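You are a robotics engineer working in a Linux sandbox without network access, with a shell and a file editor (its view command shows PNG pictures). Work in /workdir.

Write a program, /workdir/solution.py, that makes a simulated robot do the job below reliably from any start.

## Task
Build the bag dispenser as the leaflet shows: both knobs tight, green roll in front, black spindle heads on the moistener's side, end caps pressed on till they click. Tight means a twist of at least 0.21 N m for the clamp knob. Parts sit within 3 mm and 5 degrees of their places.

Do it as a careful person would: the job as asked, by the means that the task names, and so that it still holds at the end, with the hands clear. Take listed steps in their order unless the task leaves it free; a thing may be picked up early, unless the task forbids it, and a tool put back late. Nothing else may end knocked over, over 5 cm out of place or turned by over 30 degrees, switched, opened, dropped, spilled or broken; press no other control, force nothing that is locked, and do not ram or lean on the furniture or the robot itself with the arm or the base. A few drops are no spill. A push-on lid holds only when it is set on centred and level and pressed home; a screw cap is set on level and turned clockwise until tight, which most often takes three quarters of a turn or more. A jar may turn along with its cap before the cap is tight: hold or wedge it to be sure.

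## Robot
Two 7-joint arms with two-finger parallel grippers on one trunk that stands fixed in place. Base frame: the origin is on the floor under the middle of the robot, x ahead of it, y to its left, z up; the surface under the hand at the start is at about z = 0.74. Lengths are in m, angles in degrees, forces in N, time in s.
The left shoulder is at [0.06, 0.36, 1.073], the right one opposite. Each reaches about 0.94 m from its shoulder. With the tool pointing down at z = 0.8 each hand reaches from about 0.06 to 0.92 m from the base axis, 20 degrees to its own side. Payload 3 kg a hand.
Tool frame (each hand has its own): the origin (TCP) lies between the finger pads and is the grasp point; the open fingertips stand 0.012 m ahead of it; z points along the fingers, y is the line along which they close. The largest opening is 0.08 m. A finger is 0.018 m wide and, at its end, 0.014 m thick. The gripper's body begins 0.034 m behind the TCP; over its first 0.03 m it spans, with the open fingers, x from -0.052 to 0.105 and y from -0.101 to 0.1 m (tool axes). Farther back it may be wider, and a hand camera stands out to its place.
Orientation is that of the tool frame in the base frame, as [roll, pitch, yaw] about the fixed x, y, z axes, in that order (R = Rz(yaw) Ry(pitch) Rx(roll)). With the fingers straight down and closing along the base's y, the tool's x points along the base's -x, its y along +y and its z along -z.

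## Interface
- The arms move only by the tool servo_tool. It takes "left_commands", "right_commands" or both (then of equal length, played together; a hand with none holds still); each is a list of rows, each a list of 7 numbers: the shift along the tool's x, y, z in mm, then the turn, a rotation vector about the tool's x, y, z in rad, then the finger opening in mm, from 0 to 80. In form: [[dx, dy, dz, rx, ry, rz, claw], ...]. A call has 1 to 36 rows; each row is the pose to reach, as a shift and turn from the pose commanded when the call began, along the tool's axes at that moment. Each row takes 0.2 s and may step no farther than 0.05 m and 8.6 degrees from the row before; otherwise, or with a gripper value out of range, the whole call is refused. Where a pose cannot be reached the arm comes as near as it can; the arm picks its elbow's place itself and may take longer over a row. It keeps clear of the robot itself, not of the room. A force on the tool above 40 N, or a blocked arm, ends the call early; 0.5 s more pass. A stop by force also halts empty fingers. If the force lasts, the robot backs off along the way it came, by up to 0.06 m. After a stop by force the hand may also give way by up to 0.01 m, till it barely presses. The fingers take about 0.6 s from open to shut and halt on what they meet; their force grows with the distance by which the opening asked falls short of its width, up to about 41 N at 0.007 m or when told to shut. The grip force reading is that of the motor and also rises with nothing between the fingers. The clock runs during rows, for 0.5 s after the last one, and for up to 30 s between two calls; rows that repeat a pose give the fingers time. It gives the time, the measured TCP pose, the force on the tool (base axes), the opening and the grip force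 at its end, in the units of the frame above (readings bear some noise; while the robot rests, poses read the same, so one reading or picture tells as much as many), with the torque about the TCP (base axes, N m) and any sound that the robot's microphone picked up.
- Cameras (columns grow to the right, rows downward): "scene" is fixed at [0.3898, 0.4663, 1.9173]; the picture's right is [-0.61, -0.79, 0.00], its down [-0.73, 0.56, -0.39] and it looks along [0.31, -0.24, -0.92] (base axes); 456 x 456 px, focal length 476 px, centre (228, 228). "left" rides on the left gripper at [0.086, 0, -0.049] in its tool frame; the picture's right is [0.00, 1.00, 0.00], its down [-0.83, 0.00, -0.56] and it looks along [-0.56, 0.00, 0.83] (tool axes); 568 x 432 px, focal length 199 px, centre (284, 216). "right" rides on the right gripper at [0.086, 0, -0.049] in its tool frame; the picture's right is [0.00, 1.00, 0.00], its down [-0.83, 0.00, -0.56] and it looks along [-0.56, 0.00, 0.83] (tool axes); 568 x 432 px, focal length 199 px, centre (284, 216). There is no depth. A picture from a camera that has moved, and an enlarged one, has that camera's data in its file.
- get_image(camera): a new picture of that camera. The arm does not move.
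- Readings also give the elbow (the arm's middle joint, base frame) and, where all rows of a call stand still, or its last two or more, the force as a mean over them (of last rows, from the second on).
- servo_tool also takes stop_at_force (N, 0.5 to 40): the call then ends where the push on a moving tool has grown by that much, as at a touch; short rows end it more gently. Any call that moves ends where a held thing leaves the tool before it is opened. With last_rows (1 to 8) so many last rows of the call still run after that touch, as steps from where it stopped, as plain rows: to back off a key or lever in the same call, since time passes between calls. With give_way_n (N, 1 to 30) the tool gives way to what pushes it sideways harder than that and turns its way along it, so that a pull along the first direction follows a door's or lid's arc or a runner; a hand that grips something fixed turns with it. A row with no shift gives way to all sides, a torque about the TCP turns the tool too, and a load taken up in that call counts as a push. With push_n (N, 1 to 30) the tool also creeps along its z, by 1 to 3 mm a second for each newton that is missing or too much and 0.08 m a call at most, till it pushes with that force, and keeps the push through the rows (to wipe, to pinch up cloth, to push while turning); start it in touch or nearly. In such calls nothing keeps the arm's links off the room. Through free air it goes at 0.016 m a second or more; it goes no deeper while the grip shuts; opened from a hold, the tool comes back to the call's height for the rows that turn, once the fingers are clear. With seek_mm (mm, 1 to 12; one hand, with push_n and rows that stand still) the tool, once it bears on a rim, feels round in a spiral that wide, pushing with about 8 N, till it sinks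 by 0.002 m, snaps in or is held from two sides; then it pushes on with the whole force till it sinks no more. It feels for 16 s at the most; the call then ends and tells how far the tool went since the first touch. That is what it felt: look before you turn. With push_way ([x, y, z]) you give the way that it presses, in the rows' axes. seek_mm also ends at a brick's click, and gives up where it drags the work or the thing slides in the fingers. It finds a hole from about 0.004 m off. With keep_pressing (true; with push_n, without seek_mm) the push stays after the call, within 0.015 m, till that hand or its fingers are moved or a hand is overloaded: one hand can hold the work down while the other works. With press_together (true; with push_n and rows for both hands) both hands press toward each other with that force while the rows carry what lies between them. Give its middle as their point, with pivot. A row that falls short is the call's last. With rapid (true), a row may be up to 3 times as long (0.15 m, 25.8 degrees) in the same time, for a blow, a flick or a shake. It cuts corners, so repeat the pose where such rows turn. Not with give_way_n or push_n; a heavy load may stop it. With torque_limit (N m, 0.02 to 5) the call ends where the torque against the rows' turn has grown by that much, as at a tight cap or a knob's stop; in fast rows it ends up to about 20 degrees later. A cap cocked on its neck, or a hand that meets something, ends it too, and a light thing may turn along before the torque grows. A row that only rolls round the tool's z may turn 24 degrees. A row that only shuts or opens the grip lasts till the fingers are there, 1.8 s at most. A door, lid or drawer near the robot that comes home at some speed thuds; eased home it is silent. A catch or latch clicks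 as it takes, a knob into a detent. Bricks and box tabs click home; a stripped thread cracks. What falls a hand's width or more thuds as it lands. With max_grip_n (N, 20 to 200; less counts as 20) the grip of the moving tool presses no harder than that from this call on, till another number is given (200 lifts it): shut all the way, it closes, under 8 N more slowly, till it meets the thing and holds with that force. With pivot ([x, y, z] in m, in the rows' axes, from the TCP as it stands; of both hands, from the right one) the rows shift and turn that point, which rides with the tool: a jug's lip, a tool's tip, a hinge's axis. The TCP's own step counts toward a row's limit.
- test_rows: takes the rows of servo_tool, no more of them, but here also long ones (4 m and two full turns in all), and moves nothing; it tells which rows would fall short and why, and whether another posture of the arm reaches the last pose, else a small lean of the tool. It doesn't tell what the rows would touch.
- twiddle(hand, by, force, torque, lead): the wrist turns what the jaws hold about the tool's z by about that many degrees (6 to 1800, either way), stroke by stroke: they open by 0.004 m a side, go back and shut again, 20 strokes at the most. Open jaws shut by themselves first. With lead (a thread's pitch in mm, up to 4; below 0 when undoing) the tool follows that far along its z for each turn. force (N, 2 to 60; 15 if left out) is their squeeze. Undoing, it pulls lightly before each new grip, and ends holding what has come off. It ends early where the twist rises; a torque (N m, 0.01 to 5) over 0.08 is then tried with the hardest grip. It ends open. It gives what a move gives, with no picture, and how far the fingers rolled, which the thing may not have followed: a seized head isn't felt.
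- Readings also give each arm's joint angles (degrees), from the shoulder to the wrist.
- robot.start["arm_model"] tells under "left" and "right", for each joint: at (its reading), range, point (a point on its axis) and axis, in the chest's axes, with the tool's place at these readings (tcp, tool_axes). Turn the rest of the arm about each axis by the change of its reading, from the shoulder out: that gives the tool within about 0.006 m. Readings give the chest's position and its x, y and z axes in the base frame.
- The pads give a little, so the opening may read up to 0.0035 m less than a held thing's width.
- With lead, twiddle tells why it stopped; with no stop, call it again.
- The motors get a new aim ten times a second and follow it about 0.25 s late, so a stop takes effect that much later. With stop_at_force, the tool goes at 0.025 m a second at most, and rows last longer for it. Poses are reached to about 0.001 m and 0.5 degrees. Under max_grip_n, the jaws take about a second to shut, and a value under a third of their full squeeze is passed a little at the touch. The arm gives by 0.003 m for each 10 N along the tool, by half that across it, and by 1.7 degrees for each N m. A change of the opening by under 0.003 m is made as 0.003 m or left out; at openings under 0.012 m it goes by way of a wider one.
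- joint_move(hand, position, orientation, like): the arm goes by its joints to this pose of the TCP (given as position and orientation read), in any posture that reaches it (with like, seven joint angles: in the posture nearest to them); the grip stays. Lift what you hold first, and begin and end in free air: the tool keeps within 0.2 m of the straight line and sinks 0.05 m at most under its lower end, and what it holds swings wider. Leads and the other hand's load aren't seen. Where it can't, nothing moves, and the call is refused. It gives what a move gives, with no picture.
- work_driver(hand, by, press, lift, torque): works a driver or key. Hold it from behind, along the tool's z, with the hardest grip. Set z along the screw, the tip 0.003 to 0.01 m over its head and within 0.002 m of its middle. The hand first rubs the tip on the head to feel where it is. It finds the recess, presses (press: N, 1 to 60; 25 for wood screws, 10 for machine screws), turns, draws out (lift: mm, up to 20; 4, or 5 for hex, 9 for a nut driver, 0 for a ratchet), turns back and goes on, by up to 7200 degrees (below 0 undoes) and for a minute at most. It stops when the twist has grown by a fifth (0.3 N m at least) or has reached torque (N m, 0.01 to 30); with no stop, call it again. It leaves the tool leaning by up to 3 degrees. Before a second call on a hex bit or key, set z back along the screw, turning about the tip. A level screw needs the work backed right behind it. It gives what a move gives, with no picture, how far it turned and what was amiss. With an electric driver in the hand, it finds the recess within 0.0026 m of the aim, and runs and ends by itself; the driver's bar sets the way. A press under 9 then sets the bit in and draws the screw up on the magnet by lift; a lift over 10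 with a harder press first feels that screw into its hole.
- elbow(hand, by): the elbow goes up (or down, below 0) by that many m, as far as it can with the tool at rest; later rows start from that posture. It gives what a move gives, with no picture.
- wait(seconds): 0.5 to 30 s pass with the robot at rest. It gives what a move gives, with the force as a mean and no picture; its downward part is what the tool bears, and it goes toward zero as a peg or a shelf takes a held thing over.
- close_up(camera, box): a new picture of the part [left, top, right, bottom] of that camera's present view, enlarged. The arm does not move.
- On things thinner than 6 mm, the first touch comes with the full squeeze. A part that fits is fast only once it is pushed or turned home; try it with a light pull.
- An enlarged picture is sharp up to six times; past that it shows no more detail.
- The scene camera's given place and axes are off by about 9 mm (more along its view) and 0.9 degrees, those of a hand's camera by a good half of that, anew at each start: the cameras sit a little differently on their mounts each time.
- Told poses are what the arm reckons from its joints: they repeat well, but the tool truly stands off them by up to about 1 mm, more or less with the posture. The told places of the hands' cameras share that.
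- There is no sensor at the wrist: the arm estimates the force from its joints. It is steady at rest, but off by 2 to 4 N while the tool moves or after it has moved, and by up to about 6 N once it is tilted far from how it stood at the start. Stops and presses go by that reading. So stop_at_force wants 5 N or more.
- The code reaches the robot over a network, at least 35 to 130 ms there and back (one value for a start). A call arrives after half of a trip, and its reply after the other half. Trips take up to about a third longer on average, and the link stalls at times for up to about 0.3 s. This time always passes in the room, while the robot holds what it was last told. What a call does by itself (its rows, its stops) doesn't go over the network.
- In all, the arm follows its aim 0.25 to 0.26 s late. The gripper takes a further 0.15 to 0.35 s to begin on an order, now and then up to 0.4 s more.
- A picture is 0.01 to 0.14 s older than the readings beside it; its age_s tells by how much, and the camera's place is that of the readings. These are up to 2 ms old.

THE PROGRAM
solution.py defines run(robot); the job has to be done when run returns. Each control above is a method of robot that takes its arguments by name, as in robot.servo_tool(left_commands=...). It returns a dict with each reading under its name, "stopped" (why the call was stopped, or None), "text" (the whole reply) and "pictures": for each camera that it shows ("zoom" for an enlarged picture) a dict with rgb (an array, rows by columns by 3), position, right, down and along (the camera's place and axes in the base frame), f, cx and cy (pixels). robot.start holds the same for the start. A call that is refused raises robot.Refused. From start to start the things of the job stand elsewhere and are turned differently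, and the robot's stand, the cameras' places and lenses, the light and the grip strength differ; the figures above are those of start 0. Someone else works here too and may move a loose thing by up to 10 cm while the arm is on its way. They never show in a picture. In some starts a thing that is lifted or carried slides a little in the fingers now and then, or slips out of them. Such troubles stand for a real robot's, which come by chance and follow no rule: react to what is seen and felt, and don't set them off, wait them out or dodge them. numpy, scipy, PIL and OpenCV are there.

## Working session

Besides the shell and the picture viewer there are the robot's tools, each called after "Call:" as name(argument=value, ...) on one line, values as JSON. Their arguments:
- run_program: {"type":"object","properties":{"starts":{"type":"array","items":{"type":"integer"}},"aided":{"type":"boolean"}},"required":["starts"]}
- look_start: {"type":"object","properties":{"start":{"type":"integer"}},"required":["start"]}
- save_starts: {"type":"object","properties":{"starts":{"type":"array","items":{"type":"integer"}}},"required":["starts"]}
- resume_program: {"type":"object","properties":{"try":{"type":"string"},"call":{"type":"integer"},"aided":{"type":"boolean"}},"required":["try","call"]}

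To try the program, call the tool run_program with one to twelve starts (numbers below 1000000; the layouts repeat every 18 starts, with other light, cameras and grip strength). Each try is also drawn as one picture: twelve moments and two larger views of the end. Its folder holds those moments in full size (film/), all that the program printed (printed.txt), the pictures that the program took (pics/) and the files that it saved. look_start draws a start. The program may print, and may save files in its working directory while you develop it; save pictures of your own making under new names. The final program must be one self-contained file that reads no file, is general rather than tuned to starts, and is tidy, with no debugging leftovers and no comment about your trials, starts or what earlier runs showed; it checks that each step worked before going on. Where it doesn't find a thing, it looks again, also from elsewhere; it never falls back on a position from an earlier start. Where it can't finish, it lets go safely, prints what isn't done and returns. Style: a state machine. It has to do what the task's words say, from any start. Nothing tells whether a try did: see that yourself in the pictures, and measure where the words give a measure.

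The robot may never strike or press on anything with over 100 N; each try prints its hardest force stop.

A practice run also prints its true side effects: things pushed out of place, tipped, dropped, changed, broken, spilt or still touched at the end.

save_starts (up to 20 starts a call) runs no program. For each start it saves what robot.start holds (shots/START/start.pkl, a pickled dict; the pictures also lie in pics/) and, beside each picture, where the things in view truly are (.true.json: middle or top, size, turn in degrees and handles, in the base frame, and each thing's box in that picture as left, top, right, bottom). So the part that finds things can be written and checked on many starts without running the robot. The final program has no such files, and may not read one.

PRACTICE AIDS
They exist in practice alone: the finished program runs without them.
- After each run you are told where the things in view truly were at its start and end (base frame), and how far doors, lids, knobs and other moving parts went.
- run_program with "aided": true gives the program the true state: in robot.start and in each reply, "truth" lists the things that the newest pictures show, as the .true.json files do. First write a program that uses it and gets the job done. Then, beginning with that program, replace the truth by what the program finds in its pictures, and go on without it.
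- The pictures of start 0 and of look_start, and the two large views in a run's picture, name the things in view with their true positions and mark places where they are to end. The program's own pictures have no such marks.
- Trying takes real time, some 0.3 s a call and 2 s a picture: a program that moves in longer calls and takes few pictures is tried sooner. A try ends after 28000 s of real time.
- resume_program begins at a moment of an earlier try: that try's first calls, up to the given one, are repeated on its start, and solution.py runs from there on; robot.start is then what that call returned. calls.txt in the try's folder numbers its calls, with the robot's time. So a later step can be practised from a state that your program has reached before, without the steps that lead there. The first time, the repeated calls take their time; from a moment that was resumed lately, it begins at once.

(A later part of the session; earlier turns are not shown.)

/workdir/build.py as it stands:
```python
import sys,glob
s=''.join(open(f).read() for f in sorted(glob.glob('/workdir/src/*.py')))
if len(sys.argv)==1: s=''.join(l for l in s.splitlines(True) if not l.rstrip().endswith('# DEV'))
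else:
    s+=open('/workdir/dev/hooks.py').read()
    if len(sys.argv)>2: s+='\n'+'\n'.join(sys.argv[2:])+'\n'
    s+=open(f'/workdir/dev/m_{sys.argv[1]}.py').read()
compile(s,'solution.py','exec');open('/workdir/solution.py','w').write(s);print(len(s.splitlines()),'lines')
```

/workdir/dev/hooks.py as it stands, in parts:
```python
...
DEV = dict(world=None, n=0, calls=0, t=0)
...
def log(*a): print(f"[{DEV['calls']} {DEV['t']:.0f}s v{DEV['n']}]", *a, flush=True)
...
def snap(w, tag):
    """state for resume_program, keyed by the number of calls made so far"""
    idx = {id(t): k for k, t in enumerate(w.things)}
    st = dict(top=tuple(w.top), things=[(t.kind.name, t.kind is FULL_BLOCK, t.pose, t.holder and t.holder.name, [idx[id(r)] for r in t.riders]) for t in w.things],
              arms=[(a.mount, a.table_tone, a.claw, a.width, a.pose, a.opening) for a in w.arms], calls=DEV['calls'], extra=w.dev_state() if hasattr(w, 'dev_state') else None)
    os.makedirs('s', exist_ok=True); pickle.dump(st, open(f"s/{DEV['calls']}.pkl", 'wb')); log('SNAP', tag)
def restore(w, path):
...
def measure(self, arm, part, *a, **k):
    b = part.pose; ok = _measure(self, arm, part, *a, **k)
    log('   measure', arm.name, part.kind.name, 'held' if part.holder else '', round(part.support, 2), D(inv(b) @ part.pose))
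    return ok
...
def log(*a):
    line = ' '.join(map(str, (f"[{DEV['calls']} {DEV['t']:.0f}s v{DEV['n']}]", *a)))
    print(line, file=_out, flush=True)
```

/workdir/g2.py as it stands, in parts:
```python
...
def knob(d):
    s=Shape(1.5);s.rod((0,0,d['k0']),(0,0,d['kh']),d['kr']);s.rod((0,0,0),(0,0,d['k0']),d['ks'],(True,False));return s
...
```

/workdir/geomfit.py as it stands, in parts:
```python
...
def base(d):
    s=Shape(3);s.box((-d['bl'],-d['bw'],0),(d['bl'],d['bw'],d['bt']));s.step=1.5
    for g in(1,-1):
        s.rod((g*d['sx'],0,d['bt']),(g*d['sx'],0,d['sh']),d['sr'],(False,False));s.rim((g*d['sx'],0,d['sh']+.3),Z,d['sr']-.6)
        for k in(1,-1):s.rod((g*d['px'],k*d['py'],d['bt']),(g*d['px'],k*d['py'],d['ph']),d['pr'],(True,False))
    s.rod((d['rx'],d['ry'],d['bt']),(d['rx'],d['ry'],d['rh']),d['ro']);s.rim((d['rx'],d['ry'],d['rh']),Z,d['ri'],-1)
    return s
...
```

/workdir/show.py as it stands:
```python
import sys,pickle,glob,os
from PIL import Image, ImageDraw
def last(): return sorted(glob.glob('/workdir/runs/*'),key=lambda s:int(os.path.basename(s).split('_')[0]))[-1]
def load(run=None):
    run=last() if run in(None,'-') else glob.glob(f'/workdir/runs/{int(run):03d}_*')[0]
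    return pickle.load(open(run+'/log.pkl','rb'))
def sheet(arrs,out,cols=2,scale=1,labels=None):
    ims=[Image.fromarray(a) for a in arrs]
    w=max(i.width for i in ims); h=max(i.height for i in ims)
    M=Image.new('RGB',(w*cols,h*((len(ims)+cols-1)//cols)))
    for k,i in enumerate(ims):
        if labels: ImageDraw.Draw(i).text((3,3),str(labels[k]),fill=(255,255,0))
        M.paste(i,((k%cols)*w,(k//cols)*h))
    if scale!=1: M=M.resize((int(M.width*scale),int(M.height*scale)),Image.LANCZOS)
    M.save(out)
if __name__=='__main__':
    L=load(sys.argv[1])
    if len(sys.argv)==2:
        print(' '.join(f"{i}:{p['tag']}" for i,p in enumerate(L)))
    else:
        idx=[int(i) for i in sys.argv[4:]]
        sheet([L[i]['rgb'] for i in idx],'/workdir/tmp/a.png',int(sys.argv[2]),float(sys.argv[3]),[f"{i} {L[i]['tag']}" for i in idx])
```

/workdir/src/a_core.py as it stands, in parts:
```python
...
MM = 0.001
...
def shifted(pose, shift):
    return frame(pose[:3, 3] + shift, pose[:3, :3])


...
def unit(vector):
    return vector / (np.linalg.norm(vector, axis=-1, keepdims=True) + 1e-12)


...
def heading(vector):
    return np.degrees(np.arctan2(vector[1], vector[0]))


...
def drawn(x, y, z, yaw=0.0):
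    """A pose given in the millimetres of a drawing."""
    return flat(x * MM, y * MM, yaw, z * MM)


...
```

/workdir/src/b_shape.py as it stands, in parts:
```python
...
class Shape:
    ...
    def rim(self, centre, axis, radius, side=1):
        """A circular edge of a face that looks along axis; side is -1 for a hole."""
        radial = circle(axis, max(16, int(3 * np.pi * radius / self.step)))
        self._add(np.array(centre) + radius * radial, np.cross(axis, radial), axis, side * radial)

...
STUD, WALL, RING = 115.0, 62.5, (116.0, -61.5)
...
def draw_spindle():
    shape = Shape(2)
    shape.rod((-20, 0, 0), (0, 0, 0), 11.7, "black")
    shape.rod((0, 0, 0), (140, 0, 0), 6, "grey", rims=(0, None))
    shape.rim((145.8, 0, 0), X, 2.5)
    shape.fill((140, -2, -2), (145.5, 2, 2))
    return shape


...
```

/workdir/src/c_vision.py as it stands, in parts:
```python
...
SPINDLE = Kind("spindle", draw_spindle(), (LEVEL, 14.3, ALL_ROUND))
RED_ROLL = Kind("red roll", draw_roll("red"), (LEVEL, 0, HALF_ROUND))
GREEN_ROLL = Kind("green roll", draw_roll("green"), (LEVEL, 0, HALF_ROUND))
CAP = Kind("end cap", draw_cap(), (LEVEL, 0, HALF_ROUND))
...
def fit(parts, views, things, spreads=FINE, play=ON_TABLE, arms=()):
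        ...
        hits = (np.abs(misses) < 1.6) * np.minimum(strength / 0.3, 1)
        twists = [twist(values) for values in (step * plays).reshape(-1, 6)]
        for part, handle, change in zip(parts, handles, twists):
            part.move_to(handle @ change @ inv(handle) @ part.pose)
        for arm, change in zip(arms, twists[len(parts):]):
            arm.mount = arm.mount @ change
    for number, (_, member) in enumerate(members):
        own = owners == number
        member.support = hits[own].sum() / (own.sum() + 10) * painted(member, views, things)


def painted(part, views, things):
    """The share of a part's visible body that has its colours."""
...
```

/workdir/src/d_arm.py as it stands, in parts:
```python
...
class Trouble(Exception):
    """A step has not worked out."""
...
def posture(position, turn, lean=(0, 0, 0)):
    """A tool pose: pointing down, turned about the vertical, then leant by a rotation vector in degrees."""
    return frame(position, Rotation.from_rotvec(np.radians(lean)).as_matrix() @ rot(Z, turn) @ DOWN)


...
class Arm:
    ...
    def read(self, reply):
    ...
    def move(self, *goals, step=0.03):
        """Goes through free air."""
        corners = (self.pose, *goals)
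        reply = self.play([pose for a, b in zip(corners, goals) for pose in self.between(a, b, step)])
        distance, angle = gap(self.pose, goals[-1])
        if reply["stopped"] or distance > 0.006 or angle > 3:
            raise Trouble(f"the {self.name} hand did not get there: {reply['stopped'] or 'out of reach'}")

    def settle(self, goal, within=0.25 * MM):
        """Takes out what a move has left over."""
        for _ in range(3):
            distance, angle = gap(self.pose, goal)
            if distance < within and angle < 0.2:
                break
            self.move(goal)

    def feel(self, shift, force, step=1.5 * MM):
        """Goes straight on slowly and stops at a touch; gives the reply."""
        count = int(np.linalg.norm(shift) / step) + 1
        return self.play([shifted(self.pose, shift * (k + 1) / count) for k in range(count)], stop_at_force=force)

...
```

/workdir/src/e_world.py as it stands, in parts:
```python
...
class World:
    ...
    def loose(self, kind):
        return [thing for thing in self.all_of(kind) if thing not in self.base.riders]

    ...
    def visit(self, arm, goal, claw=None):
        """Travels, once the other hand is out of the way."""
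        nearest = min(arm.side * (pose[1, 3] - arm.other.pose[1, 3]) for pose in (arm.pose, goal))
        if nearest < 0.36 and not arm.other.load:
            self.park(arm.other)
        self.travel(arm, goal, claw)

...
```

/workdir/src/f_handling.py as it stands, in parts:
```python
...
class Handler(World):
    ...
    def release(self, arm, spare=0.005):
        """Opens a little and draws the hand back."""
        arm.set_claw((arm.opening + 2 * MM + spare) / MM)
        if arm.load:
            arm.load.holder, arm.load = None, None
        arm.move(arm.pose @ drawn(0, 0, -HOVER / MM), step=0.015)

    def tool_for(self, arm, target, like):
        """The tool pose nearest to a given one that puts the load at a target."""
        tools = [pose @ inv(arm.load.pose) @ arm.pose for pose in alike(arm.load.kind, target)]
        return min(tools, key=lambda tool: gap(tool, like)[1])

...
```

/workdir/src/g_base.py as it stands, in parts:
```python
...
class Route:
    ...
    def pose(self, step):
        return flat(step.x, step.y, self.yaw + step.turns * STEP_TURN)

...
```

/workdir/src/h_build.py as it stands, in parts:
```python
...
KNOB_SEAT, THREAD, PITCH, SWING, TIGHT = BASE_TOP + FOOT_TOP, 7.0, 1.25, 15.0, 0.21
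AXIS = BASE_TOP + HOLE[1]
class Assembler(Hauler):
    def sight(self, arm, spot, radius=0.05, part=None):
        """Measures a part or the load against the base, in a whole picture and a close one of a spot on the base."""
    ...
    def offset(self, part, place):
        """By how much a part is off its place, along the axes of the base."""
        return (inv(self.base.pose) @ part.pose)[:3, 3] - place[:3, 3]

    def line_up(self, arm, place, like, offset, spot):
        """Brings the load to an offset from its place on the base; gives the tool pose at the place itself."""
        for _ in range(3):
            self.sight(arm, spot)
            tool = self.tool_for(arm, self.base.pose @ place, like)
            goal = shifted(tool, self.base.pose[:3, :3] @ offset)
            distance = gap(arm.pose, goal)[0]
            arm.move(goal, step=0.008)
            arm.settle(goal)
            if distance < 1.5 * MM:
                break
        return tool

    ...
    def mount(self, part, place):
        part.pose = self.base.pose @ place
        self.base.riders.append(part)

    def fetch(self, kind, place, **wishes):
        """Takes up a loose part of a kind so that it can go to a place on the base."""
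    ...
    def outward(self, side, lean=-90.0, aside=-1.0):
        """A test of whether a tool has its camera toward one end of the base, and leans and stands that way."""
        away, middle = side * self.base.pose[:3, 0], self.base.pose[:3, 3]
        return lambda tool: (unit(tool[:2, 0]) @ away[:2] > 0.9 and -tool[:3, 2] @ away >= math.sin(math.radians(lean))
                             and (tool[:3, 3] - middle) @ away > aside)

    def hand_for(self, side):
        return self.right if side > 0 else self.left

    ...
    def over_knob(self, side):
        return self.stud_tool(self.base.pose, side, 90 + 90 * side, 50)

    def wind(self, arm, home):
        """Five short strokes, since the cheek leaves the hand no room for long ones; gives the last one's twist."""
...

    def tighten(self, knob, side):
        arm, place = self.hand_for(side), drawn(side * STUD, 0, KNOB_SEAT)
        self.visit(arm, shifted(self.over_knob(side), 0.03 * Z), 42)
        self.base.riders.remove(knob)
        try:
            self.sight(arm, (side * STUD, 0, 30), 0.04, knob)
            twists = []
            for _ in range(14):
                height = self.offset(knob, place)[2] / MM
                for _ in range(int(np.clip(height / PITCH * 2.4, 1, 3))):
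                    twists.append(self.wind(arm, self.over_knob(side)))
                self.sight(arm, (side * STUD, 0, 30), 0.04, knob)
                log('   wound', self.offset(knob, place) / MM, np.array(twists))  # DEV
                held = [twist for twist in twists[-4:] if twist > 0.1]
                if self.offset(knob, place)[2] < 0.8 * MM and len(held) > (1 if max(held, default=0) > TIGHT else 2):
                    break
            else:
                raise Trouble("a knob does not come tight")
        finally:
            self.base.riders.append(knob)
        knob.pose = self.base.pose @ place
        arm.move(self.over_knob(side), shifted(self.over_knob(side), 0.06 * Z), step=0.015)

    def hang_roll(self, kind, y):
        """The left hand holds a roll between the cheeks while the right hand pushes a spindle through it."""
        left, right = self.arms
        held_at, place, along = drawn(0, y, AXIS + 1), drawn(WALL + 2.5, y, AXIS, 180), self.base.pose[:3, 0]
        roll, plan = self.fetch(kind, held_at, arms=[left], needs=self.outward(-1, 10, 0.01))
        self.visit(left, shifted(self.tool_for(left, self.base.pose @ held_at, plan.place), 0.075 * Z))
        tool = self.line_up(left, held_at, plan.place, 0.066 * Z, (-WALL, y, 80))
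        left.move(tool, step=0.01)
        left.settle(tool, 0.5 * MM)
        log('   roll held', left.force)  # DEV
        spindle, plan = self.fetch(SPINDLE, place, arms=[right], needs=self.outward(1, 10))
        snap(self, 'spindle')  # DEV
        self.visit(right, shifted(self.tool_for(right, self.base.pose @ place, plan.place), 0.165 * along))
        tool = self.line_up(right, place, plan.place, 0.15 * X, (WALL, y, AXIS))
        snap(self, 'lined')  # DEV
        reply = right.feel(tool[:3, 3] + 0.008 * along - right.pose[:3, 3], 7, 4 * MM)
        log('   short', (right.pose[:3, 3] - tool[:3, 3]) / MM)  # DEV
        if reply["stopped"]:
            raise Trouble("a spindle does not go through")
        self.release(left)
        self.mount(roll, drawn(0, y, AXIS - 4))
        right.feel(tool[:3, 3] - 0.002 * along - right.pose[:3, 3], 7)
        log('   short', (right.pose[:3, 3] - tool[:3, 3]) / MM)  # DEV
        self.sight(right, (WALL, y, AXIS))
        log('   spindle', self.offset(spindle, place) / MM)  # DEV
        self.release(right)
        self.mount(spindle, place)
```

```bash
cd /workdir; cut -c1-260 runs/030_start25/log.txt; ls runs/030_start25/v | tail -1
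```

```text
[84 0s v0] fetch knob right [ 723.6 -137.2  770. ] [-180.    0. -120.] [708.1   6.7 790. ] [-180.     0.  -103.8]
[86 154s v1]    measure right knob  0.55 [0.08 0.14 0.  ] [0. 0. 0.]
[93 163s v2]    measure right knob held 0.75 [-0.2   0.26 -0.07] [-0.65  0.65  0.01]
[96 165s v4]    sight base 0.57 [-0.13 -0.7   0.02] [ 0.13 -0.05  0.35] knob 0.62 [0.   0.13 0.32] [ 2.45 -1.39  0.03]
[102 170s v6]    sight base 0.60 [ 0.31 -0.35  0.04] [ 0.04 -0.09  0.06] knob 0.68 [ 0.26  0.58 -0.6 ] [-0.02  0.09  0.  ]
[108 174s v8]    sight base 0.60 [-0.23  0.11  0.01] [ 0.04 -0.07  0.02] knob 0.67 [-0.03  0.04 -0.04] [0.02 0.02 0.  ]
[113 181s v8]     right servo_tool {'stop_at_force': 8} [707.8   6.2 791.4] [-179.4   -1.8 -103.5] F [-0.1 -0.2 -0.6] M [ 0.04  0.03 -0.04] w 28.1 40.0 | stopped in row 10 (right hand): the force on the tool changed by as much as was asked; the commanded pose 
[113 181s v8]    short [-0.3   0.16 -0.14]
[115 184s v8] SNAP knob on
[118 186s v10]    sight base 0.56 [ 0.   -0.12 -0.26] [ 0.13 -0.16 -0.02] knob 0.70 [-0.24 -0.27 -0.3 ] [-0.02  0.07 -0.  ]
[129 232s v12]    sight base 0.61 [ 0.21 -0.18  0.12] [ 0.13 -0.08 -0.14] knob 0.69 [ 0.   -0.32 -1.13] [-0.12 -0.12 -0.  ]
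[129 232s v12]    wound [-0.44  0.03  5.43] [ 0.02 -0.03 -0.01]
[140 279s v14]    sight base 0.60 [-0.13 -0.15  0.16] [ 0.16 -0.08 -0.14] knob 0.69 [-0.04 -0.49 -1.6 ] [-0.06 -0.12  0.  ]
[140 279s v14]    wound [-0.36 -0.03  3.8 ] [ 0.02 -0.03 -0.01  0.04 -0.01 -0.02]
[151 326s v16]    sight base 0.61 [ 0.26 -0.24 -0.02] [ 0.11 -0.13  0.  ] knob 0.69 [ 0.26 -0.27 -1.76] [ 0.05 -0.02  0.  ]
[151 326s v16]    wound [-0.33 -0.08  2.12] [ 0.02 -0.03 -0.01  0.04 -0.01 -0.02 -0.01 -0.09 -0.03]
[162 372s v18]    sight base 0.61 [ 0.22 -0.23 -0.07] [ 0.08 -0.1  -0.14] knob 0.64 [ 0.36 -0.48 -1.56] [ 0.03 -0.05  0.  ]
[162 372s v18]    wound [-0.19 -0.05  0.68] [ 0.02 -0.03 -0.01  0.04 -0.01 -0.02 -0.01 -0.09 -0.03 -0.03 -0.02 -0.04]
[167 388s v20]    sight base 0.61 [-0.01 -0.01  0.08] [ 0.17 -0.06 -0.03] knob 0.64 [-0.03 -0.11 -0.51] [ 0.   -0.04  0.  ]
[167 388s v20]    wound [-0.21 -0.07  0.1 ] [ 0.02 -0.03 -0.01  0.04 -0.01 -0.02 -0.01 -0.09 -0.03 -0.03 -0.02 -0.04 -0.02]
[172 404s v22]    sight base 0.60 [ 0.12 -0.56 -0.04] [ 0.12 -0.12 -0.08] knob 0.65 [ 0.25 -0.5  -0.37] [-0.01 -0.08  0.  ]
[172 404s v22]    wound [-0.06  0.14 -0.28] [ 0.02 -0.03 -0.01  0.04 -0.01 -0.02 -0.01 -0.09 -0.03 -0.03 -0.02 -0.04 -0.02  0.01]
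[177 419s v24]    sight base 0.58 [0.02 0.1  0.09] [ 0.1  -0.06  0.06] knob 0.67 [-0.17  0.13 -0.32] [ 0.01 -0.05  0.  ]
[177 419s v24]    wound [-0.27  0.03 -0.6 ] [ 0.02 -0.03 -0.01  0.04 -0.01 -0.02 -0.01 -0.09 -0.03 -0.03 -0.02 -0.04 -0.02  0.01  0.12]
[182 435s v26]    sight base 0.63 [ 0.   -0.08 -0.12] [ 0.13 -0.14 -0.16] knob 0.68 [-0.23 -0.43 -0.18] [-0.01 -0.02 -0.  ]
[182 435s v26]    wound [-0.48  0.02 -0.73] [ 0.02 -0.03 -0.01  0.04 -0.01 -0.02 -0.01 -0.09 -0.03 -0.03 -0.02 -0.04 -0.02  0.01  0.12  0.27]
[183 438s v26] SNAP knob
[183 438s v26] fetch knob left [ 636.  -133.9  770. ] [180.    0.   90.2] [701.4 236.1 789.6] [179.9   0.2 106. ]
[186 451s v27]    measure left knob  0.77 [-0.1  -0.58  0.  ] [ 0.  0. -0.]
[191 458s v28]    measure left knob held 0.78 [-0.05  0.09 -0.25] [1.42 0.06 0.  ]
[194 463s v30]    sight base 0.43 [0.99 0.38 0.12] [ 0.07 -0.02 -0.45] knob 0.74 [0.01 0.44 0.41] [0.23 0.03 0.  ]
[200 468s v32]    sight base 0.53 [-0.08  0.06  0.24] [ 0.06 -0.03  0.12] knob 0.77 [ 0.04 -0.33 -0.38] [0.28 0.02 0.  ]
[205 475s v32]     left servo_tool {'stop_at_force': 8} [701.3 235.6 790.5] [-179.9    2.2  105.6] F [0.1 0.8 0.8] M [-0.21 -0.03  0.14] w 28.2 39.7 | stopped in row 9 (left hand): the force on the tool changed by as much as was asked; the commanded pose now l
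[205 475s v32]    short [-0.59 -0.4   0.21]
[207 478s v32] SNAP knob on
[210 480s v34]    sight base 0.34 [-0.03 -0.55  0.45] [ 0.01 -0.23 -0.03] knob 0.85 [ 0.46 -0.69 -0.24] [0.04 0.06 0.  ]
[221 526s v36]    sight base 0.22 [ 0.39 -0.44  0.22] [ 0.09 -0.13  0.09] knob 0.79 [ 0.12 -0.61 -0.99] [-0.06  0.12  0.  ]
035.pkl
```

```bash
cd /workdir; python3 off.py 30 2 1 34 35 24 25
```

```text
(no output)
```

View /workdir/tmp/a.png

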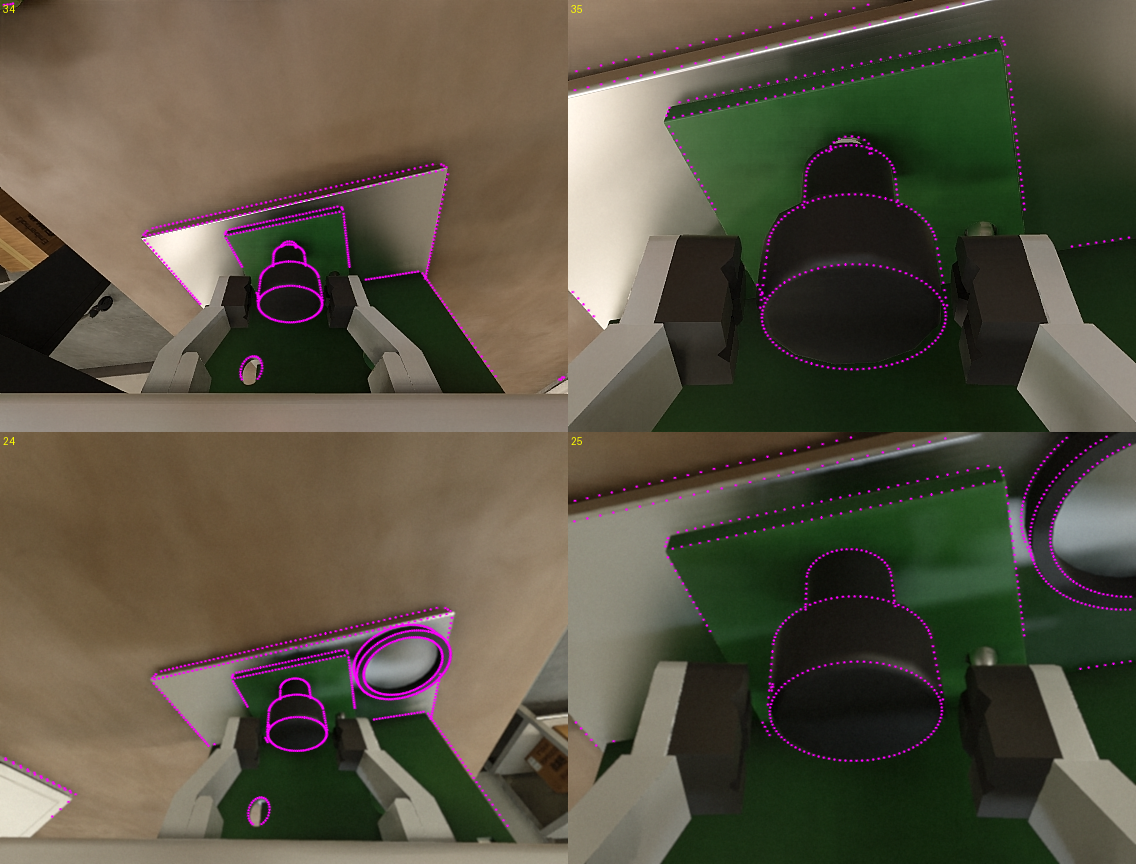

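```bash
cd /workdir; python3 - <<'E'
p='src/c_vision.py'; s=open(p).read()
s=s.replace('''        member.support = hits[own].sum() / (own.sum() + 10) * painted(member, views, things)
''','''        member.support = hits[own].sum() / (own.sum() + 10) * painted(member, views, things)
    for part in parts:
        part.support = max(member.support for member in (part, *part.riders))
''')
open(p,'w').write(s)
p='src/h_build.py'; s=open(p).read()
a=s.index('    def tighten'); b=s.index('    def hang_roll')
s=s[:a]+'''    def inspect(self, arm, part, place, spot, radius=0.04):
        """Measures by how much a mounted part is off its place, along the axes of the base."""
        self.base.riders.remove(part)
        try:
            self.sight(arm, spot, radius, part)
        finally:
            self.base.riders.append(part)
        return self.offset(part, place)

    def tighten(self, knob, side):
        """Winds a knob down until it is on its seat and holds against the twist, or sinks no more."""
        arm, place, spot = self.hand_for(side), drawn(side * STUD, 0, KNOB_SEAT), (side * STUD, 0, 30)
        self.visit(arm, shifted(self.over_knob(side), 0.03 * Z), 42)
        heights, twists = [self.inspect(arm, knob, place, spot)[2] / MM], []
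        while len(twists) < 26:
            for _ in range(int(np.clip(heights[-1] / PITCH * 2.4, 1, 3))):
                twists.append(self.wind(arm, self.over_knob(side)))
            heights.append(self.inspect(arm, knob, place, spot)[2] / MM)
            log('   wound', np.array(heights), np.array(twists))  # DEV
            holds = len(twists) > 2 and max(twists[-3:]) > TIGHT and np.median(twists[-3:]) > TIGHT / 2
            stalled = len(heights) > 4 and heights[-5] - heights[-1] < 0.6
            if heights[-1] < 0.8 and (holds or stalled):
                knob.pose = self.base.pose @ place
                return arm.move(self.over_knob(side), shifted(self.over_knob(side), 0.06 * Z), step=0.015)
        raise Trouble("a knob does not come tight")

'''+s[b:]
open(p,'w').write(s)
E
cat > dev/m_x.py <<'E'
def run(robot):
    w = Assembler(robot); restore(w, '/workdir/runs/030_start25/s/207.pkl')
    w.tighten(w.base.riders[-1], -1); snap(w, 'knob')
    w.hang_roll(RED_ROLL, 36); snap(w, 'red')
    w.hang_roll(GREEN_ROLL, -36); snap(w, 'green')
E
python3 build.py x
```

```text
1588 lines
```

Call:
resume_program(try="030_start25", call=207)

```text
start 25: the program crashed; ended at 806 s after 117 calls; force stops 0; side effects: disp knob1 is still touched; disp roll1 is still touched; disp spindle1 is still touched; picture: runs/031_start25/film.png
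truly, at the start (base frame, m): dispenser base middle [0.731, 0.119, 0.754], turned -99.0 degrees; dispenser cheek middle [0.877, -0.107, 0.782], turned 89.0 degrees; dispenser cheek middle [0.967, 0.295, 0.782], turned -22.0 degrees; green produce roll middle [0.636, 0.418, 0.765], turned 166.0 degrees; roll spindle middle [0.653, -0.325, 0.766], turned -169.0 degrees; red produce roll middle [0.717, 0.428, 0.765], turned 179.0 degrees; roll spindle middle [0.712, -0.316, 0.766], turned -169.0 degrees; tongue bar middle [0.837, 0.518, 0.771], turned -118.0 degrees; notice plate middle [0.886, 0.491, 0.785], turned -118.0 degrees; finger moistener middle [0.819, -0.279, 0.756], turned 111.0 degrees; clamp knob middle [0.636, -0.134, 0.755], turned -101.0 degrees; clamp knob middle [0.723, -0.137, 0.755], turned -73.0 degrees; end cap middle [0.722, 0.574, 0.751], turned 158.0 degrees; end cap middle [0.595, 0.508, 0.751], turned 159.0 degrees; spindle rest middle [0.681, -0.308, 0.754], turned -82.0 degrees; plate block middle [0.862, 0.504, 0.75], turned -118.0 degrees
truly, at the end (base frame, m): dispenser base middle [0.706, 0.119, 0.754], turned -90.0 degrees; dispenser cheek middle [0.706, 0.21, 0.79], turned 90.0 degrees; dispenser cheek middle [0.707, 0.028, 0.79], turned -90.0 degrees; green produce roll middle [0.636, 0.418, 0.765], turned 166.0 degrees; roll spindle middle [0.653, -0.325, 0.766], turned -170.0 degrees; red produce roll middle [0.741, 0.119, 0.795], turned -18.0 degrees; roll spindle middle [0.743, 0.073, 0.797], turned 177.0 degrees; tongue bar middle [0.837, 0.518, 0.771], turned -118.0 degrees; notice plate middle [0.886, 0.491, 0.785], turned -118.0 degrees; finger moistener middle [0.819, -0.279, 0.756], turned 111.0 degrees; clamp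 knob middle [0.706, 0.234, 0.768], turned -106.0 degrees; clamp knob middle [0.706, 0.004, 0.768], turned -77.0 degrees; end cap middle [0.722, 0.574, 0.751], turned 158.0 degrees; end cap middle [0.595, 0.508, 0.751], turned 159.0 degrees; spindle rest middle [0.681, -0.308, 0.754], turned -82.0 degrees; leaflet middle [1.1, -0.082, 0.873], turned -91.0 degrees
Traceback (most recent call last):
  File "solution.py", line 1587, in run
    w.hang_roll(RED_ROLL, 36); snap(w, 'red')
    ~~~~~~~~~~~^^^^^^^^^^^^^^
  File "solution.py", line 1506, in hang_roll
    raise Trouble("a spindle does not go through")
<run_path>.Trouble: a spindle does not go through
```

```bash
cd /workdir; cut -c1-260 runs/031_start25/log.txt | grep -v "knob 0"
```

```text
[221 526s v4]    wound [7.02 6.01] [0.02 0.02 0.01]
[232 573s v6]    wound [7.02 6.01 4.57] [ 0.02  0.02  0.01  0.01 -0.04  0.02]
[243 621s v8]    wound [7.02 6.01 4.57 3.14] [ 0.02  0.02  0.01  0.01 -0.04  0.02  0.04 -0.02  0.02]
[254 668s v10]    wound [7.02 6.01 4.57 3.14 1.43] [ 0.02  0.02  0.01  0.01 -0.04  0.02  0.04 -0.02  0.02 -0.04 -0.02 -0.03]
[262 701s v12]    wound [7.02 6.01 4.57 3.14 1.43 0.27] [ 0.02  0.02  0.01  0.01 -0.04  0.02  0.04 -0.02  0.02 -0.04 -0.02 -0.03 -0.03 -0.01]
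[267 717s v14]    wound [ 7.02  6.01  4.57  3.14  1.43  0.27 -0.14] [ 0.02  0.02  0.01  0.01 -0.04  0.02  0.04 -0.02  0.02 -0.04 -0.02 -0.03 -0.03 -0.01  0.29]
[272 732s v16]    wound [ 7.02  6.01  4.57  3.14  1.43  0.27 -0.14 -0.27] [ 0.02  0.02  0.01  0.01 -0.04  0.02  0.04 -0.02  0.02 -0.04 -0.02 -0.03 -0.03 -0.01  0.29  0.4 ]
[273 734s v16] SNAP knob
[273 734s v16] fetch red roll left [717.4 413.7 770.8] [-180.    12.   -90.7] [742.  131.5 802.1] [180.   12.1  89.5]
[276 742s v17]    measure left red roll  0.54 [-0.28 -0.24  0.  ] [ 0.    0.   -0.05]
[283 751s v18]    measure left red roll held 0.62 [-0.25  0.12  0.72] [0.02 0.08 0.11]
[287 759s v20]    sight base 0.92 [-0.18  0.16  0.1 ] [-0.01 -0.06  0.06] red roll 0.57 [-0.12  0.18  0.23] [ 0.03 -0.19  0.09]
[293 764s v22]    sight base 0.91 [-0.2  -0.24 -0.04] [-0.05 -0.   -0.02] red roll 0.56 [-0.01  0.03  0.01] [ 0.01 -0.01  0.03]
[301 774s v22]    roll held [-0.1  0.7 -3.3]
[301 774s v22] fetch spindle right [ 722.5 -391.2  772. ] [-180.   12.  -82.] [739.7  39.8 801.7] [-164.7   11.6  -87.3]
[303 779s v23]    measure right spindle  0.67 [ 1.12 -0.29  0.  ] [0.  0.  0.2]
[310 787s v24]    measure right spindle held 0.8 [0.5  0.19 0.43] [ 0.05 -0.06 -0.11]
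[310 787s v24] SNAP spindle
[313 790s v26]    sight base 0.81 [-0.97  1.29  0.05] [ 0.   -0.01  0.11] spindle 0.85 [0.04 0.08 0.01] [ 0.03  0.14 -0.12]
[319 795s v28]    sight base 0.73 [-0.67  0.1   0.09] [-0.03 -0.01 -0.32] spindle 0.91 [-0.03  0.02  0.  ] [0.   0.06 0.03]
[323 799s v28] SNAP lined
[324 806s v28]     right servo_tool {'stop_at_force': 7} [741.3  -2.  802.4] [-164.3   11.   -87.1] F [1.  0.6 1.8] M [ 0.06  0.12 -0.14] w 22.7 40.3 | stopped in row 29 (right hand): the force on the tool changed by as much as was asked; the commanded pose no
[324 806s v28]    short [ -0.07 -42.61   1.49]
```

```bash
cd /workdir; python3 off.py 31 3 0.8 20 21 23 26 27 24
```

```text
(no output)
```

View /workdir/tmp/a.png

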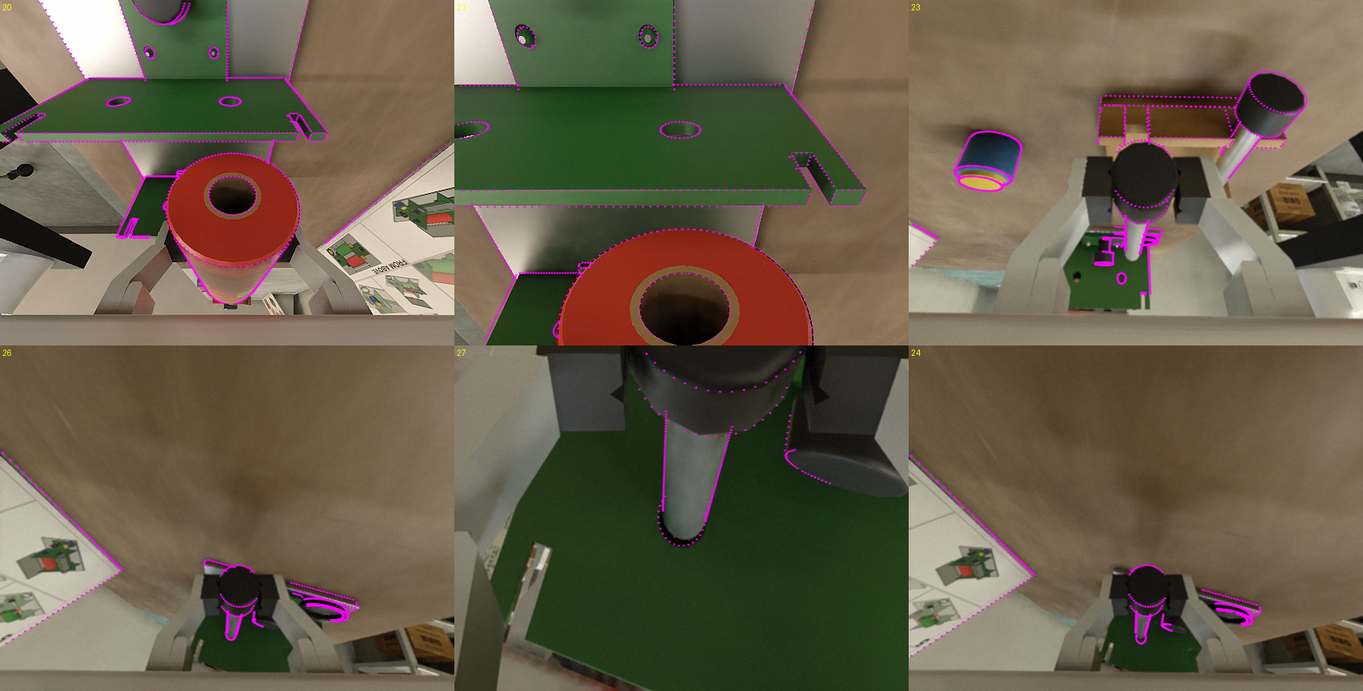

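```bash
cd /workdir; python3 - <<'E'
p='src/h_build.py'; s=open(p).read()
s=s.replace('''        return lambda tool: (unit(tool[:2, 0]) @ away[:2] > 0.9 and -tool[:3, 2] @ away >= math.sin(math.radians(lean))
                             and (tool[:3, 3] - middle) @ away > aside)''','''        return lambda tool: (unit(tool[:2, 0]) @ away[:2] > 0.9 and abs(tool[2, 1]) < 0.1
                             and -tool[:3, 2] @ away >= math.sin(math.radians(lean)) and (tool[:3, 3] - middle) @ away > aside)''')
open(p,'w').write(s)
E
cat > dev/m_x.py <<'E'
def run(robot):
    w = Assembler(robot); restore(w, '/workdir/runs/031_start25/s/273.pkl')
    w.hang_roll(RED_ROLL, 36); snap(w, 'red')
    w.hang_roll(GREEN_ROLL, -36); snap(w, 'green')
E
python3 build.py x
```

```text
1587 lines
```

Call:
resume_program(try="031_start25", call=273)

```text
start 25: the program crashed; ended at 878 s after 104 calls; force stops 0; side effects: disp roll0 is still touched; disp spindle0 is still touched; picture: runs/032_start25/film.png
truly, at the start (base frame, m): dispenser base middle [0.731, 0.119, 0.754], turned -99.0 degrees; dispenser cheek middle [0.877, -0.107, 0.782], turned 89.0 degrees; dispenser cheek middle [0.967, 0.295, 0.782], turned -22.0 degrees; green produce roll middle [0.636, 0.418, 0.765], turned 166.0 degrees; roll spindle middle [0.653, -0.325, 0.766], turned -169.0 degrees; red produce roll middle [0.717, 0.428, 0.765], turned 179.0 degrees; roll spindle middle [0.712, -0.316, 0.766], turned -169.0 degrees; tongue bar middle [0.837, 0.518, 0.771], turned -118.0 degrees; notice plate middle [0.886, 0.491, 0.785], turned -118.0 degrees; finger moistener middle [0.819, -0.279, 0.756], turned 111.0 degrees; clamp knob middle [0.636, -0.134, 0.755], turned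 -101.0 degrees; clamp knob middle [0.723, -0.137, 0.755], turned -73.0 degrees; end cap middle [0.722, 0.574, 0.751], turned 158.0 degrees; end cap middle [0.595, 0.508, 0.751], turned 159.0 degrees; spindle rest middle [0.681, -0.308, 0.754], turned -82.0 degrees; plate block middle [0.862, 0.504, 0.75], turned -118.0 degrees
truly, at the end (base frame, m): dispenser base middle [0.706, 0.119, 0.754], turned -90.0 degrees; dispenser cheek middle [0.706, 0.21, 0.79], turned 90.0 degrees; dispenser cheek middle [0.707, 0.028, 0.79], turned -90.0 degrees; green produce roll middle [0.67, 0.119, 0.796], turned -60.0 degrees; roll spindle middle [0.672, -0.029, 0.798], turned -90.0 degrees; red produce roll middle [0.742, 0.123, 0.792], turned 180.0 degrees; roll spindle middle [0.743, 0.117, 0.795], turned -180.0 degrees; tongue bar middle [0.837, 0.518, 0.771], turned -118.0 degrees; notice plate middle [0.886, 0.491, 0.785], turned -118.0 degrees; finger moistener middle [0.819, -0.279, 0.756], turned 111.0 degrees; clamp knob middle [0.706, 0.234, 0.768], turned -106.0 degrees; clamp knob middle [0.706, 0.004, 0.768], turned -77.0 degrees; end cap middle [0.722, 0.574, 0.751], turned 158.0 degrees; end cap middle [0.595, 0.508, 0.751], turned 159.0 degrees; leaflet middle [1.1, -0.082, 0.873], turned -91.0 degrees; plate block middle [0.862, 0.504, 0.75], turned -118.0 degrees
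Traceback (most recent call last):
  File "solution.py", line 1587, in run
    w.hang_roll(GREEN_ROLL, -36); snap(w, 'green')
    ~~~~~~~~~~~^^^^^^^^^^^^^^^^^
  File "solution.py", line 1506, in hang_roll
    raise Trouble("a spindle does not go through")
<run_path>.Trouble: a spindle does not go through
```

```bash
cd /workdir; cut -c1-230 runs/032_start25/log.txt
```

```text
[273 0s v0] fetch red roll left [717.4 413.7 770.8] [-180.    12.   -90.7] [742.  131.5 802.1] [180.   12.1  89.5]
[276 742s v1]    measure left red roll  0.57 [-0.11 -0.12  0.  ] [ 0.    0.   -0.06]
[283 750s v2]    measure left red roll held 0.6 [-0.28  0.31  0.7 ] [ 0.07  0.1  -0.05]
[287 759s v4]    sight base 0.92 [-0.28  0.08 -0.01] [-0.   -0.04  0.05] red roll 0.59 [-0.14  0.16  0.25] [ 0.03 -0.24  0.06]
[293 764s v6]    sight base 0.91 [ 0.11 -0.29  0.09] [-0.04 -0.09 -0.05] red roll 0.58 [-0.01  0.04  0.02] [ 0.01 -0.02  0.04]
[301 773s v6]    roll held [ 0.1  0.5 -4.5]
[301 773s v6] fetch spindle right [ 722.5 -391.2  772. ] [-180.   12.  -82.] [741.1  39.7 802.2] [-180.    11.9  -90.5]
[303 779s v7]    measure right spindle  0.71 [1.18 0.41 0.  ] [ 0.    0.   -0.05]
[307 784s v8]    measure right spindle held 0.8 [ 0.81  0.02 -0.  ] [ 0.01 -0.09 -0.  ]
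[307 784s v8] SNAP spindle
[310 787s v10]    sight base 0.73 [-0.74  1.19  0.19] [-0.01 -0.03  0.01] spindle 0.78 [0.04 0.05 0.12] [ 0.03  0.03 -0.15]
[316 792s v12]    sight base 0.58 [-0.81  0.44  0.13] [-0.04 -0.04 -0.05] spindle 0.79 [ 0.03 -0.01 -0.02] [-0.   -0.04 -0.01]
[320 796s v12] SNAP lined
[321 804s v12]     right servo_tool {'stop_at_force': 7} [742.  32. 802.] [-180.    12.3  -90.2] F [ 0.2 -0.8 -1.8] M [ 0.05 -0.2  -0.15] w 22.7 40.5 | None {}
[321 804s v12]    short [-0.99 -8.19 -0.49]
[324 809s v12]     right servo_tool {'stop_at_force': 7} [743.1  42.6 802.1] [-180.    12.3  -90. ] F [-1.2 -2.  -2.2] M [-0.09 -0.22 -0.04] w 22.7 40.2 | None {}
[324 809s v12]    short [ 0.11  2.41 -0.39]
[326 809s v14]    sight base 0.55 [ 0.67 -1.2   0.22] [-0.01 -0.03  0.77] spindle 0.65 [-0.02  0.03 -0.16] [ 0.01  0.12 -0.01]
[326 809s v14]    spindle [-2.61  0.33 -0.56]
[328 814s v14] SNAP red
[328 814s v14] fetch green roll left [639.9 431.2 770.8] [180.  12.  76.] [670.1 132.7 802.2] [180.   12.   90.2]
[331 824s v15]    measure left green roll  0.49 [-0.47 -0.1   0.  ] [ 0.    0.   -0.25]
[338 832s v16]    measure left green roll held 0.57 [ 0.46 -0.15  0.84] [-0.03 -0.09  0.13]
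[341 836s v18]    sight base 0.87 [ 0.72  0.36 -0.18] [ 0.07  0.03 -0.52] green roll 0.55 [-0.04  0.05  0.05] [0.01 0.01 0.04]
[347 841s v20]    sight base 0.90 [ 0.12 -0.2   0.08] [ 0.1   0.03 -0.21] green roll 0.53 [-0.01  0.03  0.03] [ 0.01  0.02 -0.03]
[355 851s v20]    roll held [ 0.5  1.7 -3.5]
[355 851s v20] fetch spindle right [ 662.7 -399.7  772. ] [-180.    12.   -82.1] [669.6  40.2 802. ] [180.   12.  -90.5]
[357 857s v21]    measure right spindle  0.63 [ 1.17 -0.39  0.  ] [0.   0.   0.23]
[364 865s v22]    measure right spindle held 0.71 [0.48 0.22 0.26] [ 0.07 -0.16 -0.25]
[364 865s v22] SNAP spindle
[367 868s v24]    sight base 0.76 [0.12 1.03 0.09] [-0.03  0.01  0.09] spindle 0.75 [ 0.09  0.39 -0.41] [0.09 1.89 0.54]
[373 873s v26]    sight base 0.52 [-0.3   0.2   0.12] [-0.   -0.01  0.09] spindle 0.82 [ 0.31  0.1  -0.17] [ 0.03  0.07 -0.02]
[376 876s v26] SNAP lined
[377 878s v26]     right servo_tool {'stop_at_force': 7} [ 671.3 -103.4  801. ] [180.   13.7 -90.9] F [-0.8 -1.6 -0.7] M [ 0.09 -0.11 -0.01] w 22.7 40.0 | stopped in row 4 (right hand): the force on the tool changed by as much as 
[377 878s v26]    short [  -0.19 -143.04   -0.52]
```

```bash
cd /workdir; python3 off.py 32 3 0.8 21 23 25 11 13 12; cat runs/032_start25/calls.txt | tail -3
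```

```text
375 875.4 s servo_tool
376 876.3 s servo_tool
377 878.1 s servo_tool
```

View /workdir/tmp/a.png

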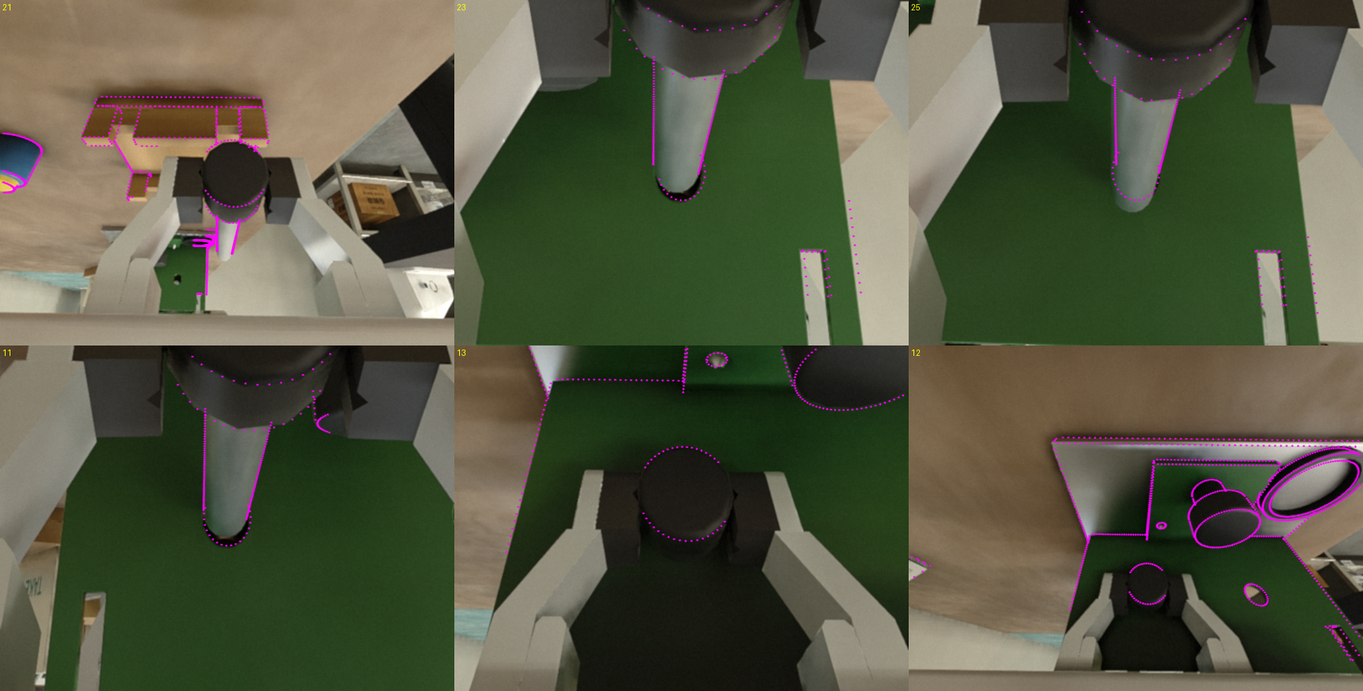

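```bash
cd /workdir; python3 - <<'E'
p='src/b_shape.py'; s=open(p).read()
s=s.replace('''    shape.rim((145.8, 0, 0), X, 2.5)
''','''    shape.step = 0.9
    shape.rim((140, 0, 0), X, 6)
    shape.rim((145.8, 0, 0), X, 2.5)
    shape.step = 2.5
''')
open(p,'w').write(s)
p='src/h_build.py'; s=open(p).read()
a=s.index('    def hang_roll')
s=s[:a]+'''    def hold_roll(self, kind, y):
        arm, place = self.left, drawn(0, y, AXIS + 1)
        _, plan = self.fetch(kind, place, arms=[arm], needs=self.outward(-1, 10, 0.01))
        self.visit(arm, shifted(self.tool_for(arm, self.base.pose @ place, plan.place), 0.075 * Z))
        tool = self.line_up(arm, place, plan.place, 0.066 * Z, (-WALL, y, 80))
        arm.move(tool, step=0.01)
        arm.settle(tool, 0.5 * MM)

    def thread(self, place, like):
        """Pushes the spindle in the right hand through both cheeks, up to a finger's breadth from home.

        Its tip is measured beside the hole, where the plain cheek lies behind it.
        """
        arm, along, y = self.right, self.base.pose[:3, 0], place[1, 3] / MM
        beside = np.array([0.153, math.copysign(0.016, y), 0])
        self.visit(arm, shifted(self.tool_for(arm, self.base.pose @ place, like), self.base.pose[:3, :3] @ (beside + 0.01 * X)))
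        for _ in range(3):
            tool = self.line_up(arm, place, like, beside, (WALL, 1.2 * y, AXIS), 0.035)
            ready = shifted(tool, 0.152 * along)
            arm.move(ready, step=0.008)
            arm.settle(ready)
            for force in (7, 9, 11):
                if not arm.feel(tool[:3, 3] + 0.007 * along - arm.pose[:3, 3], force, 4.5 * MM)["stopped"]:
                    self.sight(arm, (WALL, y, AXIS))
                    log('   spindle', self.offset(arm.load, place) / MM)  # DEV
                    if self.offset(arm.load, place)[0] < 0.012:
                        return
                    break
            arm.move(shifted(ready, 0.005 * along), step=0.008)
        raise Trouble("a spindle does not go through")

    def hang_roll(self, kind, y):
        """The left hand holds a roll between the cheeks while the right hand pushes a spindle through it."""
        left, right = self.arms
        place = drawn(WALL + 2.5, y, AXIS, 180)
        self.hold_roll(kind, y)
        roll = left.load
        spindle, plan = self.fetch(SPINDLE, place, arms=[right], needs=self.outward(1, 10))
        self.thread(place, plan.place)
        self.release(left)
        self.mount(roll, drawn(0, y, AXIS - 4))
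        right.feel(-(self.offset(spindle, place)[0] + 4 * MM) * self.base.pose[:3, 0], 7)
        self.release(right)
        self.mount(spindle, place @ drawn(0, 0, -0.7))
        log('   spindle', self.inspect(right, spindle, place, (WALL, y, AXIS)) / MM)  # DEV
'''
s=s.replace("def line_up(self, arm, place, like, offset, spot):","def line_up(self, arm, place, like, offset, spot, radius=0.05):").replace('''        for _ in range(3):
            self.sight(arm, spot)
            tool = self.tool_for''','''        for _ in range(3):
            self.sight(arm, spot, radius)
            tool = self.tool_for''')
open(p,'w').write(s)
E
cat > dev/m_x.py <<'E'
def run(robot):
    w = Assembler(robot); restore(w, '/workdir/runs/032_start25/s/328.pkl')
    w.hang_roll(GREEN_ROLL, -36); snap(w, 'green')
    for c in w.loose(CAP):
        for turn in (-90, 90):
            w.visit(w.left, posture(c.middle + 0.07 * Z, heading(c.pose[:3, 0]) % 180 - 90 + turn if turn < 0 else 80), 40)
            w.measure(w.left, c)
E
python3 build.py x
```

```text
1611 lines
```

Call:
resume_program(try="032_start25", call=328)

```text
start 25: the program ran to its end; ended at 921 s after 70 calls; force stops 0; side effects: none; picture: runs/033_start25/film.png
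truly, at the start (base frame, m): dispenser base middle [0.731, 0.119, 0.754], turned -99.0 degrees; dispenser cheek middle [0.877, -0.107, 0.782], turned 89.0 degrees; dispenser cheek middle [0.967, 0.295, 0.782], turned -22.0 degrees; green produce roll middle [0.636, 0.418, 0.765], turned 166.0 degrees; roll spindle middle [0.653, -0.325, 0.766], turned -169.0 degrees; red produce roll middle [0.717, 0.428, 0.765], turned 179.0 degrees; roll spindle middle [0.712, -0.316, 0.766], turned -169.0 degrees; tongue bar middle [0.837, 0.518, 0.771], turned -118.0 degrees; notice plate middle [0.886, 0.491, 0.785], turned -118.0 degrees; finger moistener middle [0.819, -0.279, 0.756], turned 111.0 degrees; clamp knob middle [0.636, -0.134, 0.755], turned -101.0 degrees; clamp knob middle [0.723, -0.137, 0.755], turned -73.0 degrees; end cap middle [0.722, 0.574, 0.751], turned 158.0 degrees; end cap middle [0.595, 0.508, 0.751], turned 159.0 degrees; spindle rest middle [0.681, -0.308, 0.754], turned -82.0 degrees; plate block middle [0.862, 0.504, 0.75], turned -118.0 degrees
truly, at the end (base frame, m): dispenser base middle [0.706, 0.119, 0.754], turned -90.0 degrees; dispenser cheek middle [0.706, 0.21, 0.79], turned 90.0 degrees; dispenser cheek middle [0.707, 0.028, 0.79], turned -90.0 degrees; green produce roll middle [0.67, 0.123, 0.792], turned -179.0 degrees; roll spindle middle [0.671, 0.117, 0.795], turned -180.0 degrees; red produce roll middle [0.742, 0.123, 0.792], turned -180.0 degrees; roll spindle middle [0.743, 0.117, 0.795], turned -180.0 degrees; tongue bar middle [0.837, 0.518, 0.771], turned -118.0 degrees; notice plate middle [0.886, 0.491, 0.785], turned -118.0 degrees; finger moistener middle [0.819, -0.279, 0.756], turned 111.0 degrees; clamp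 knob middle [0.706, 0.234, 0.768], turned -106.0 degrees; clamp knob middle [0.706, 0.004, 0.768], turned -77.0 degrees; end cap middle [0.722, 0.574, 0.751], turned 158.0 degrees; end cap middle [0.595, 0.508, 0.751], turned 159.0 degrees; plate block middle [0.862, 0.504, 0.75], turned -118.0 degrees; bread bag roll middle [0.674, -0.637, 0.762], turned 0.0 degrees
```

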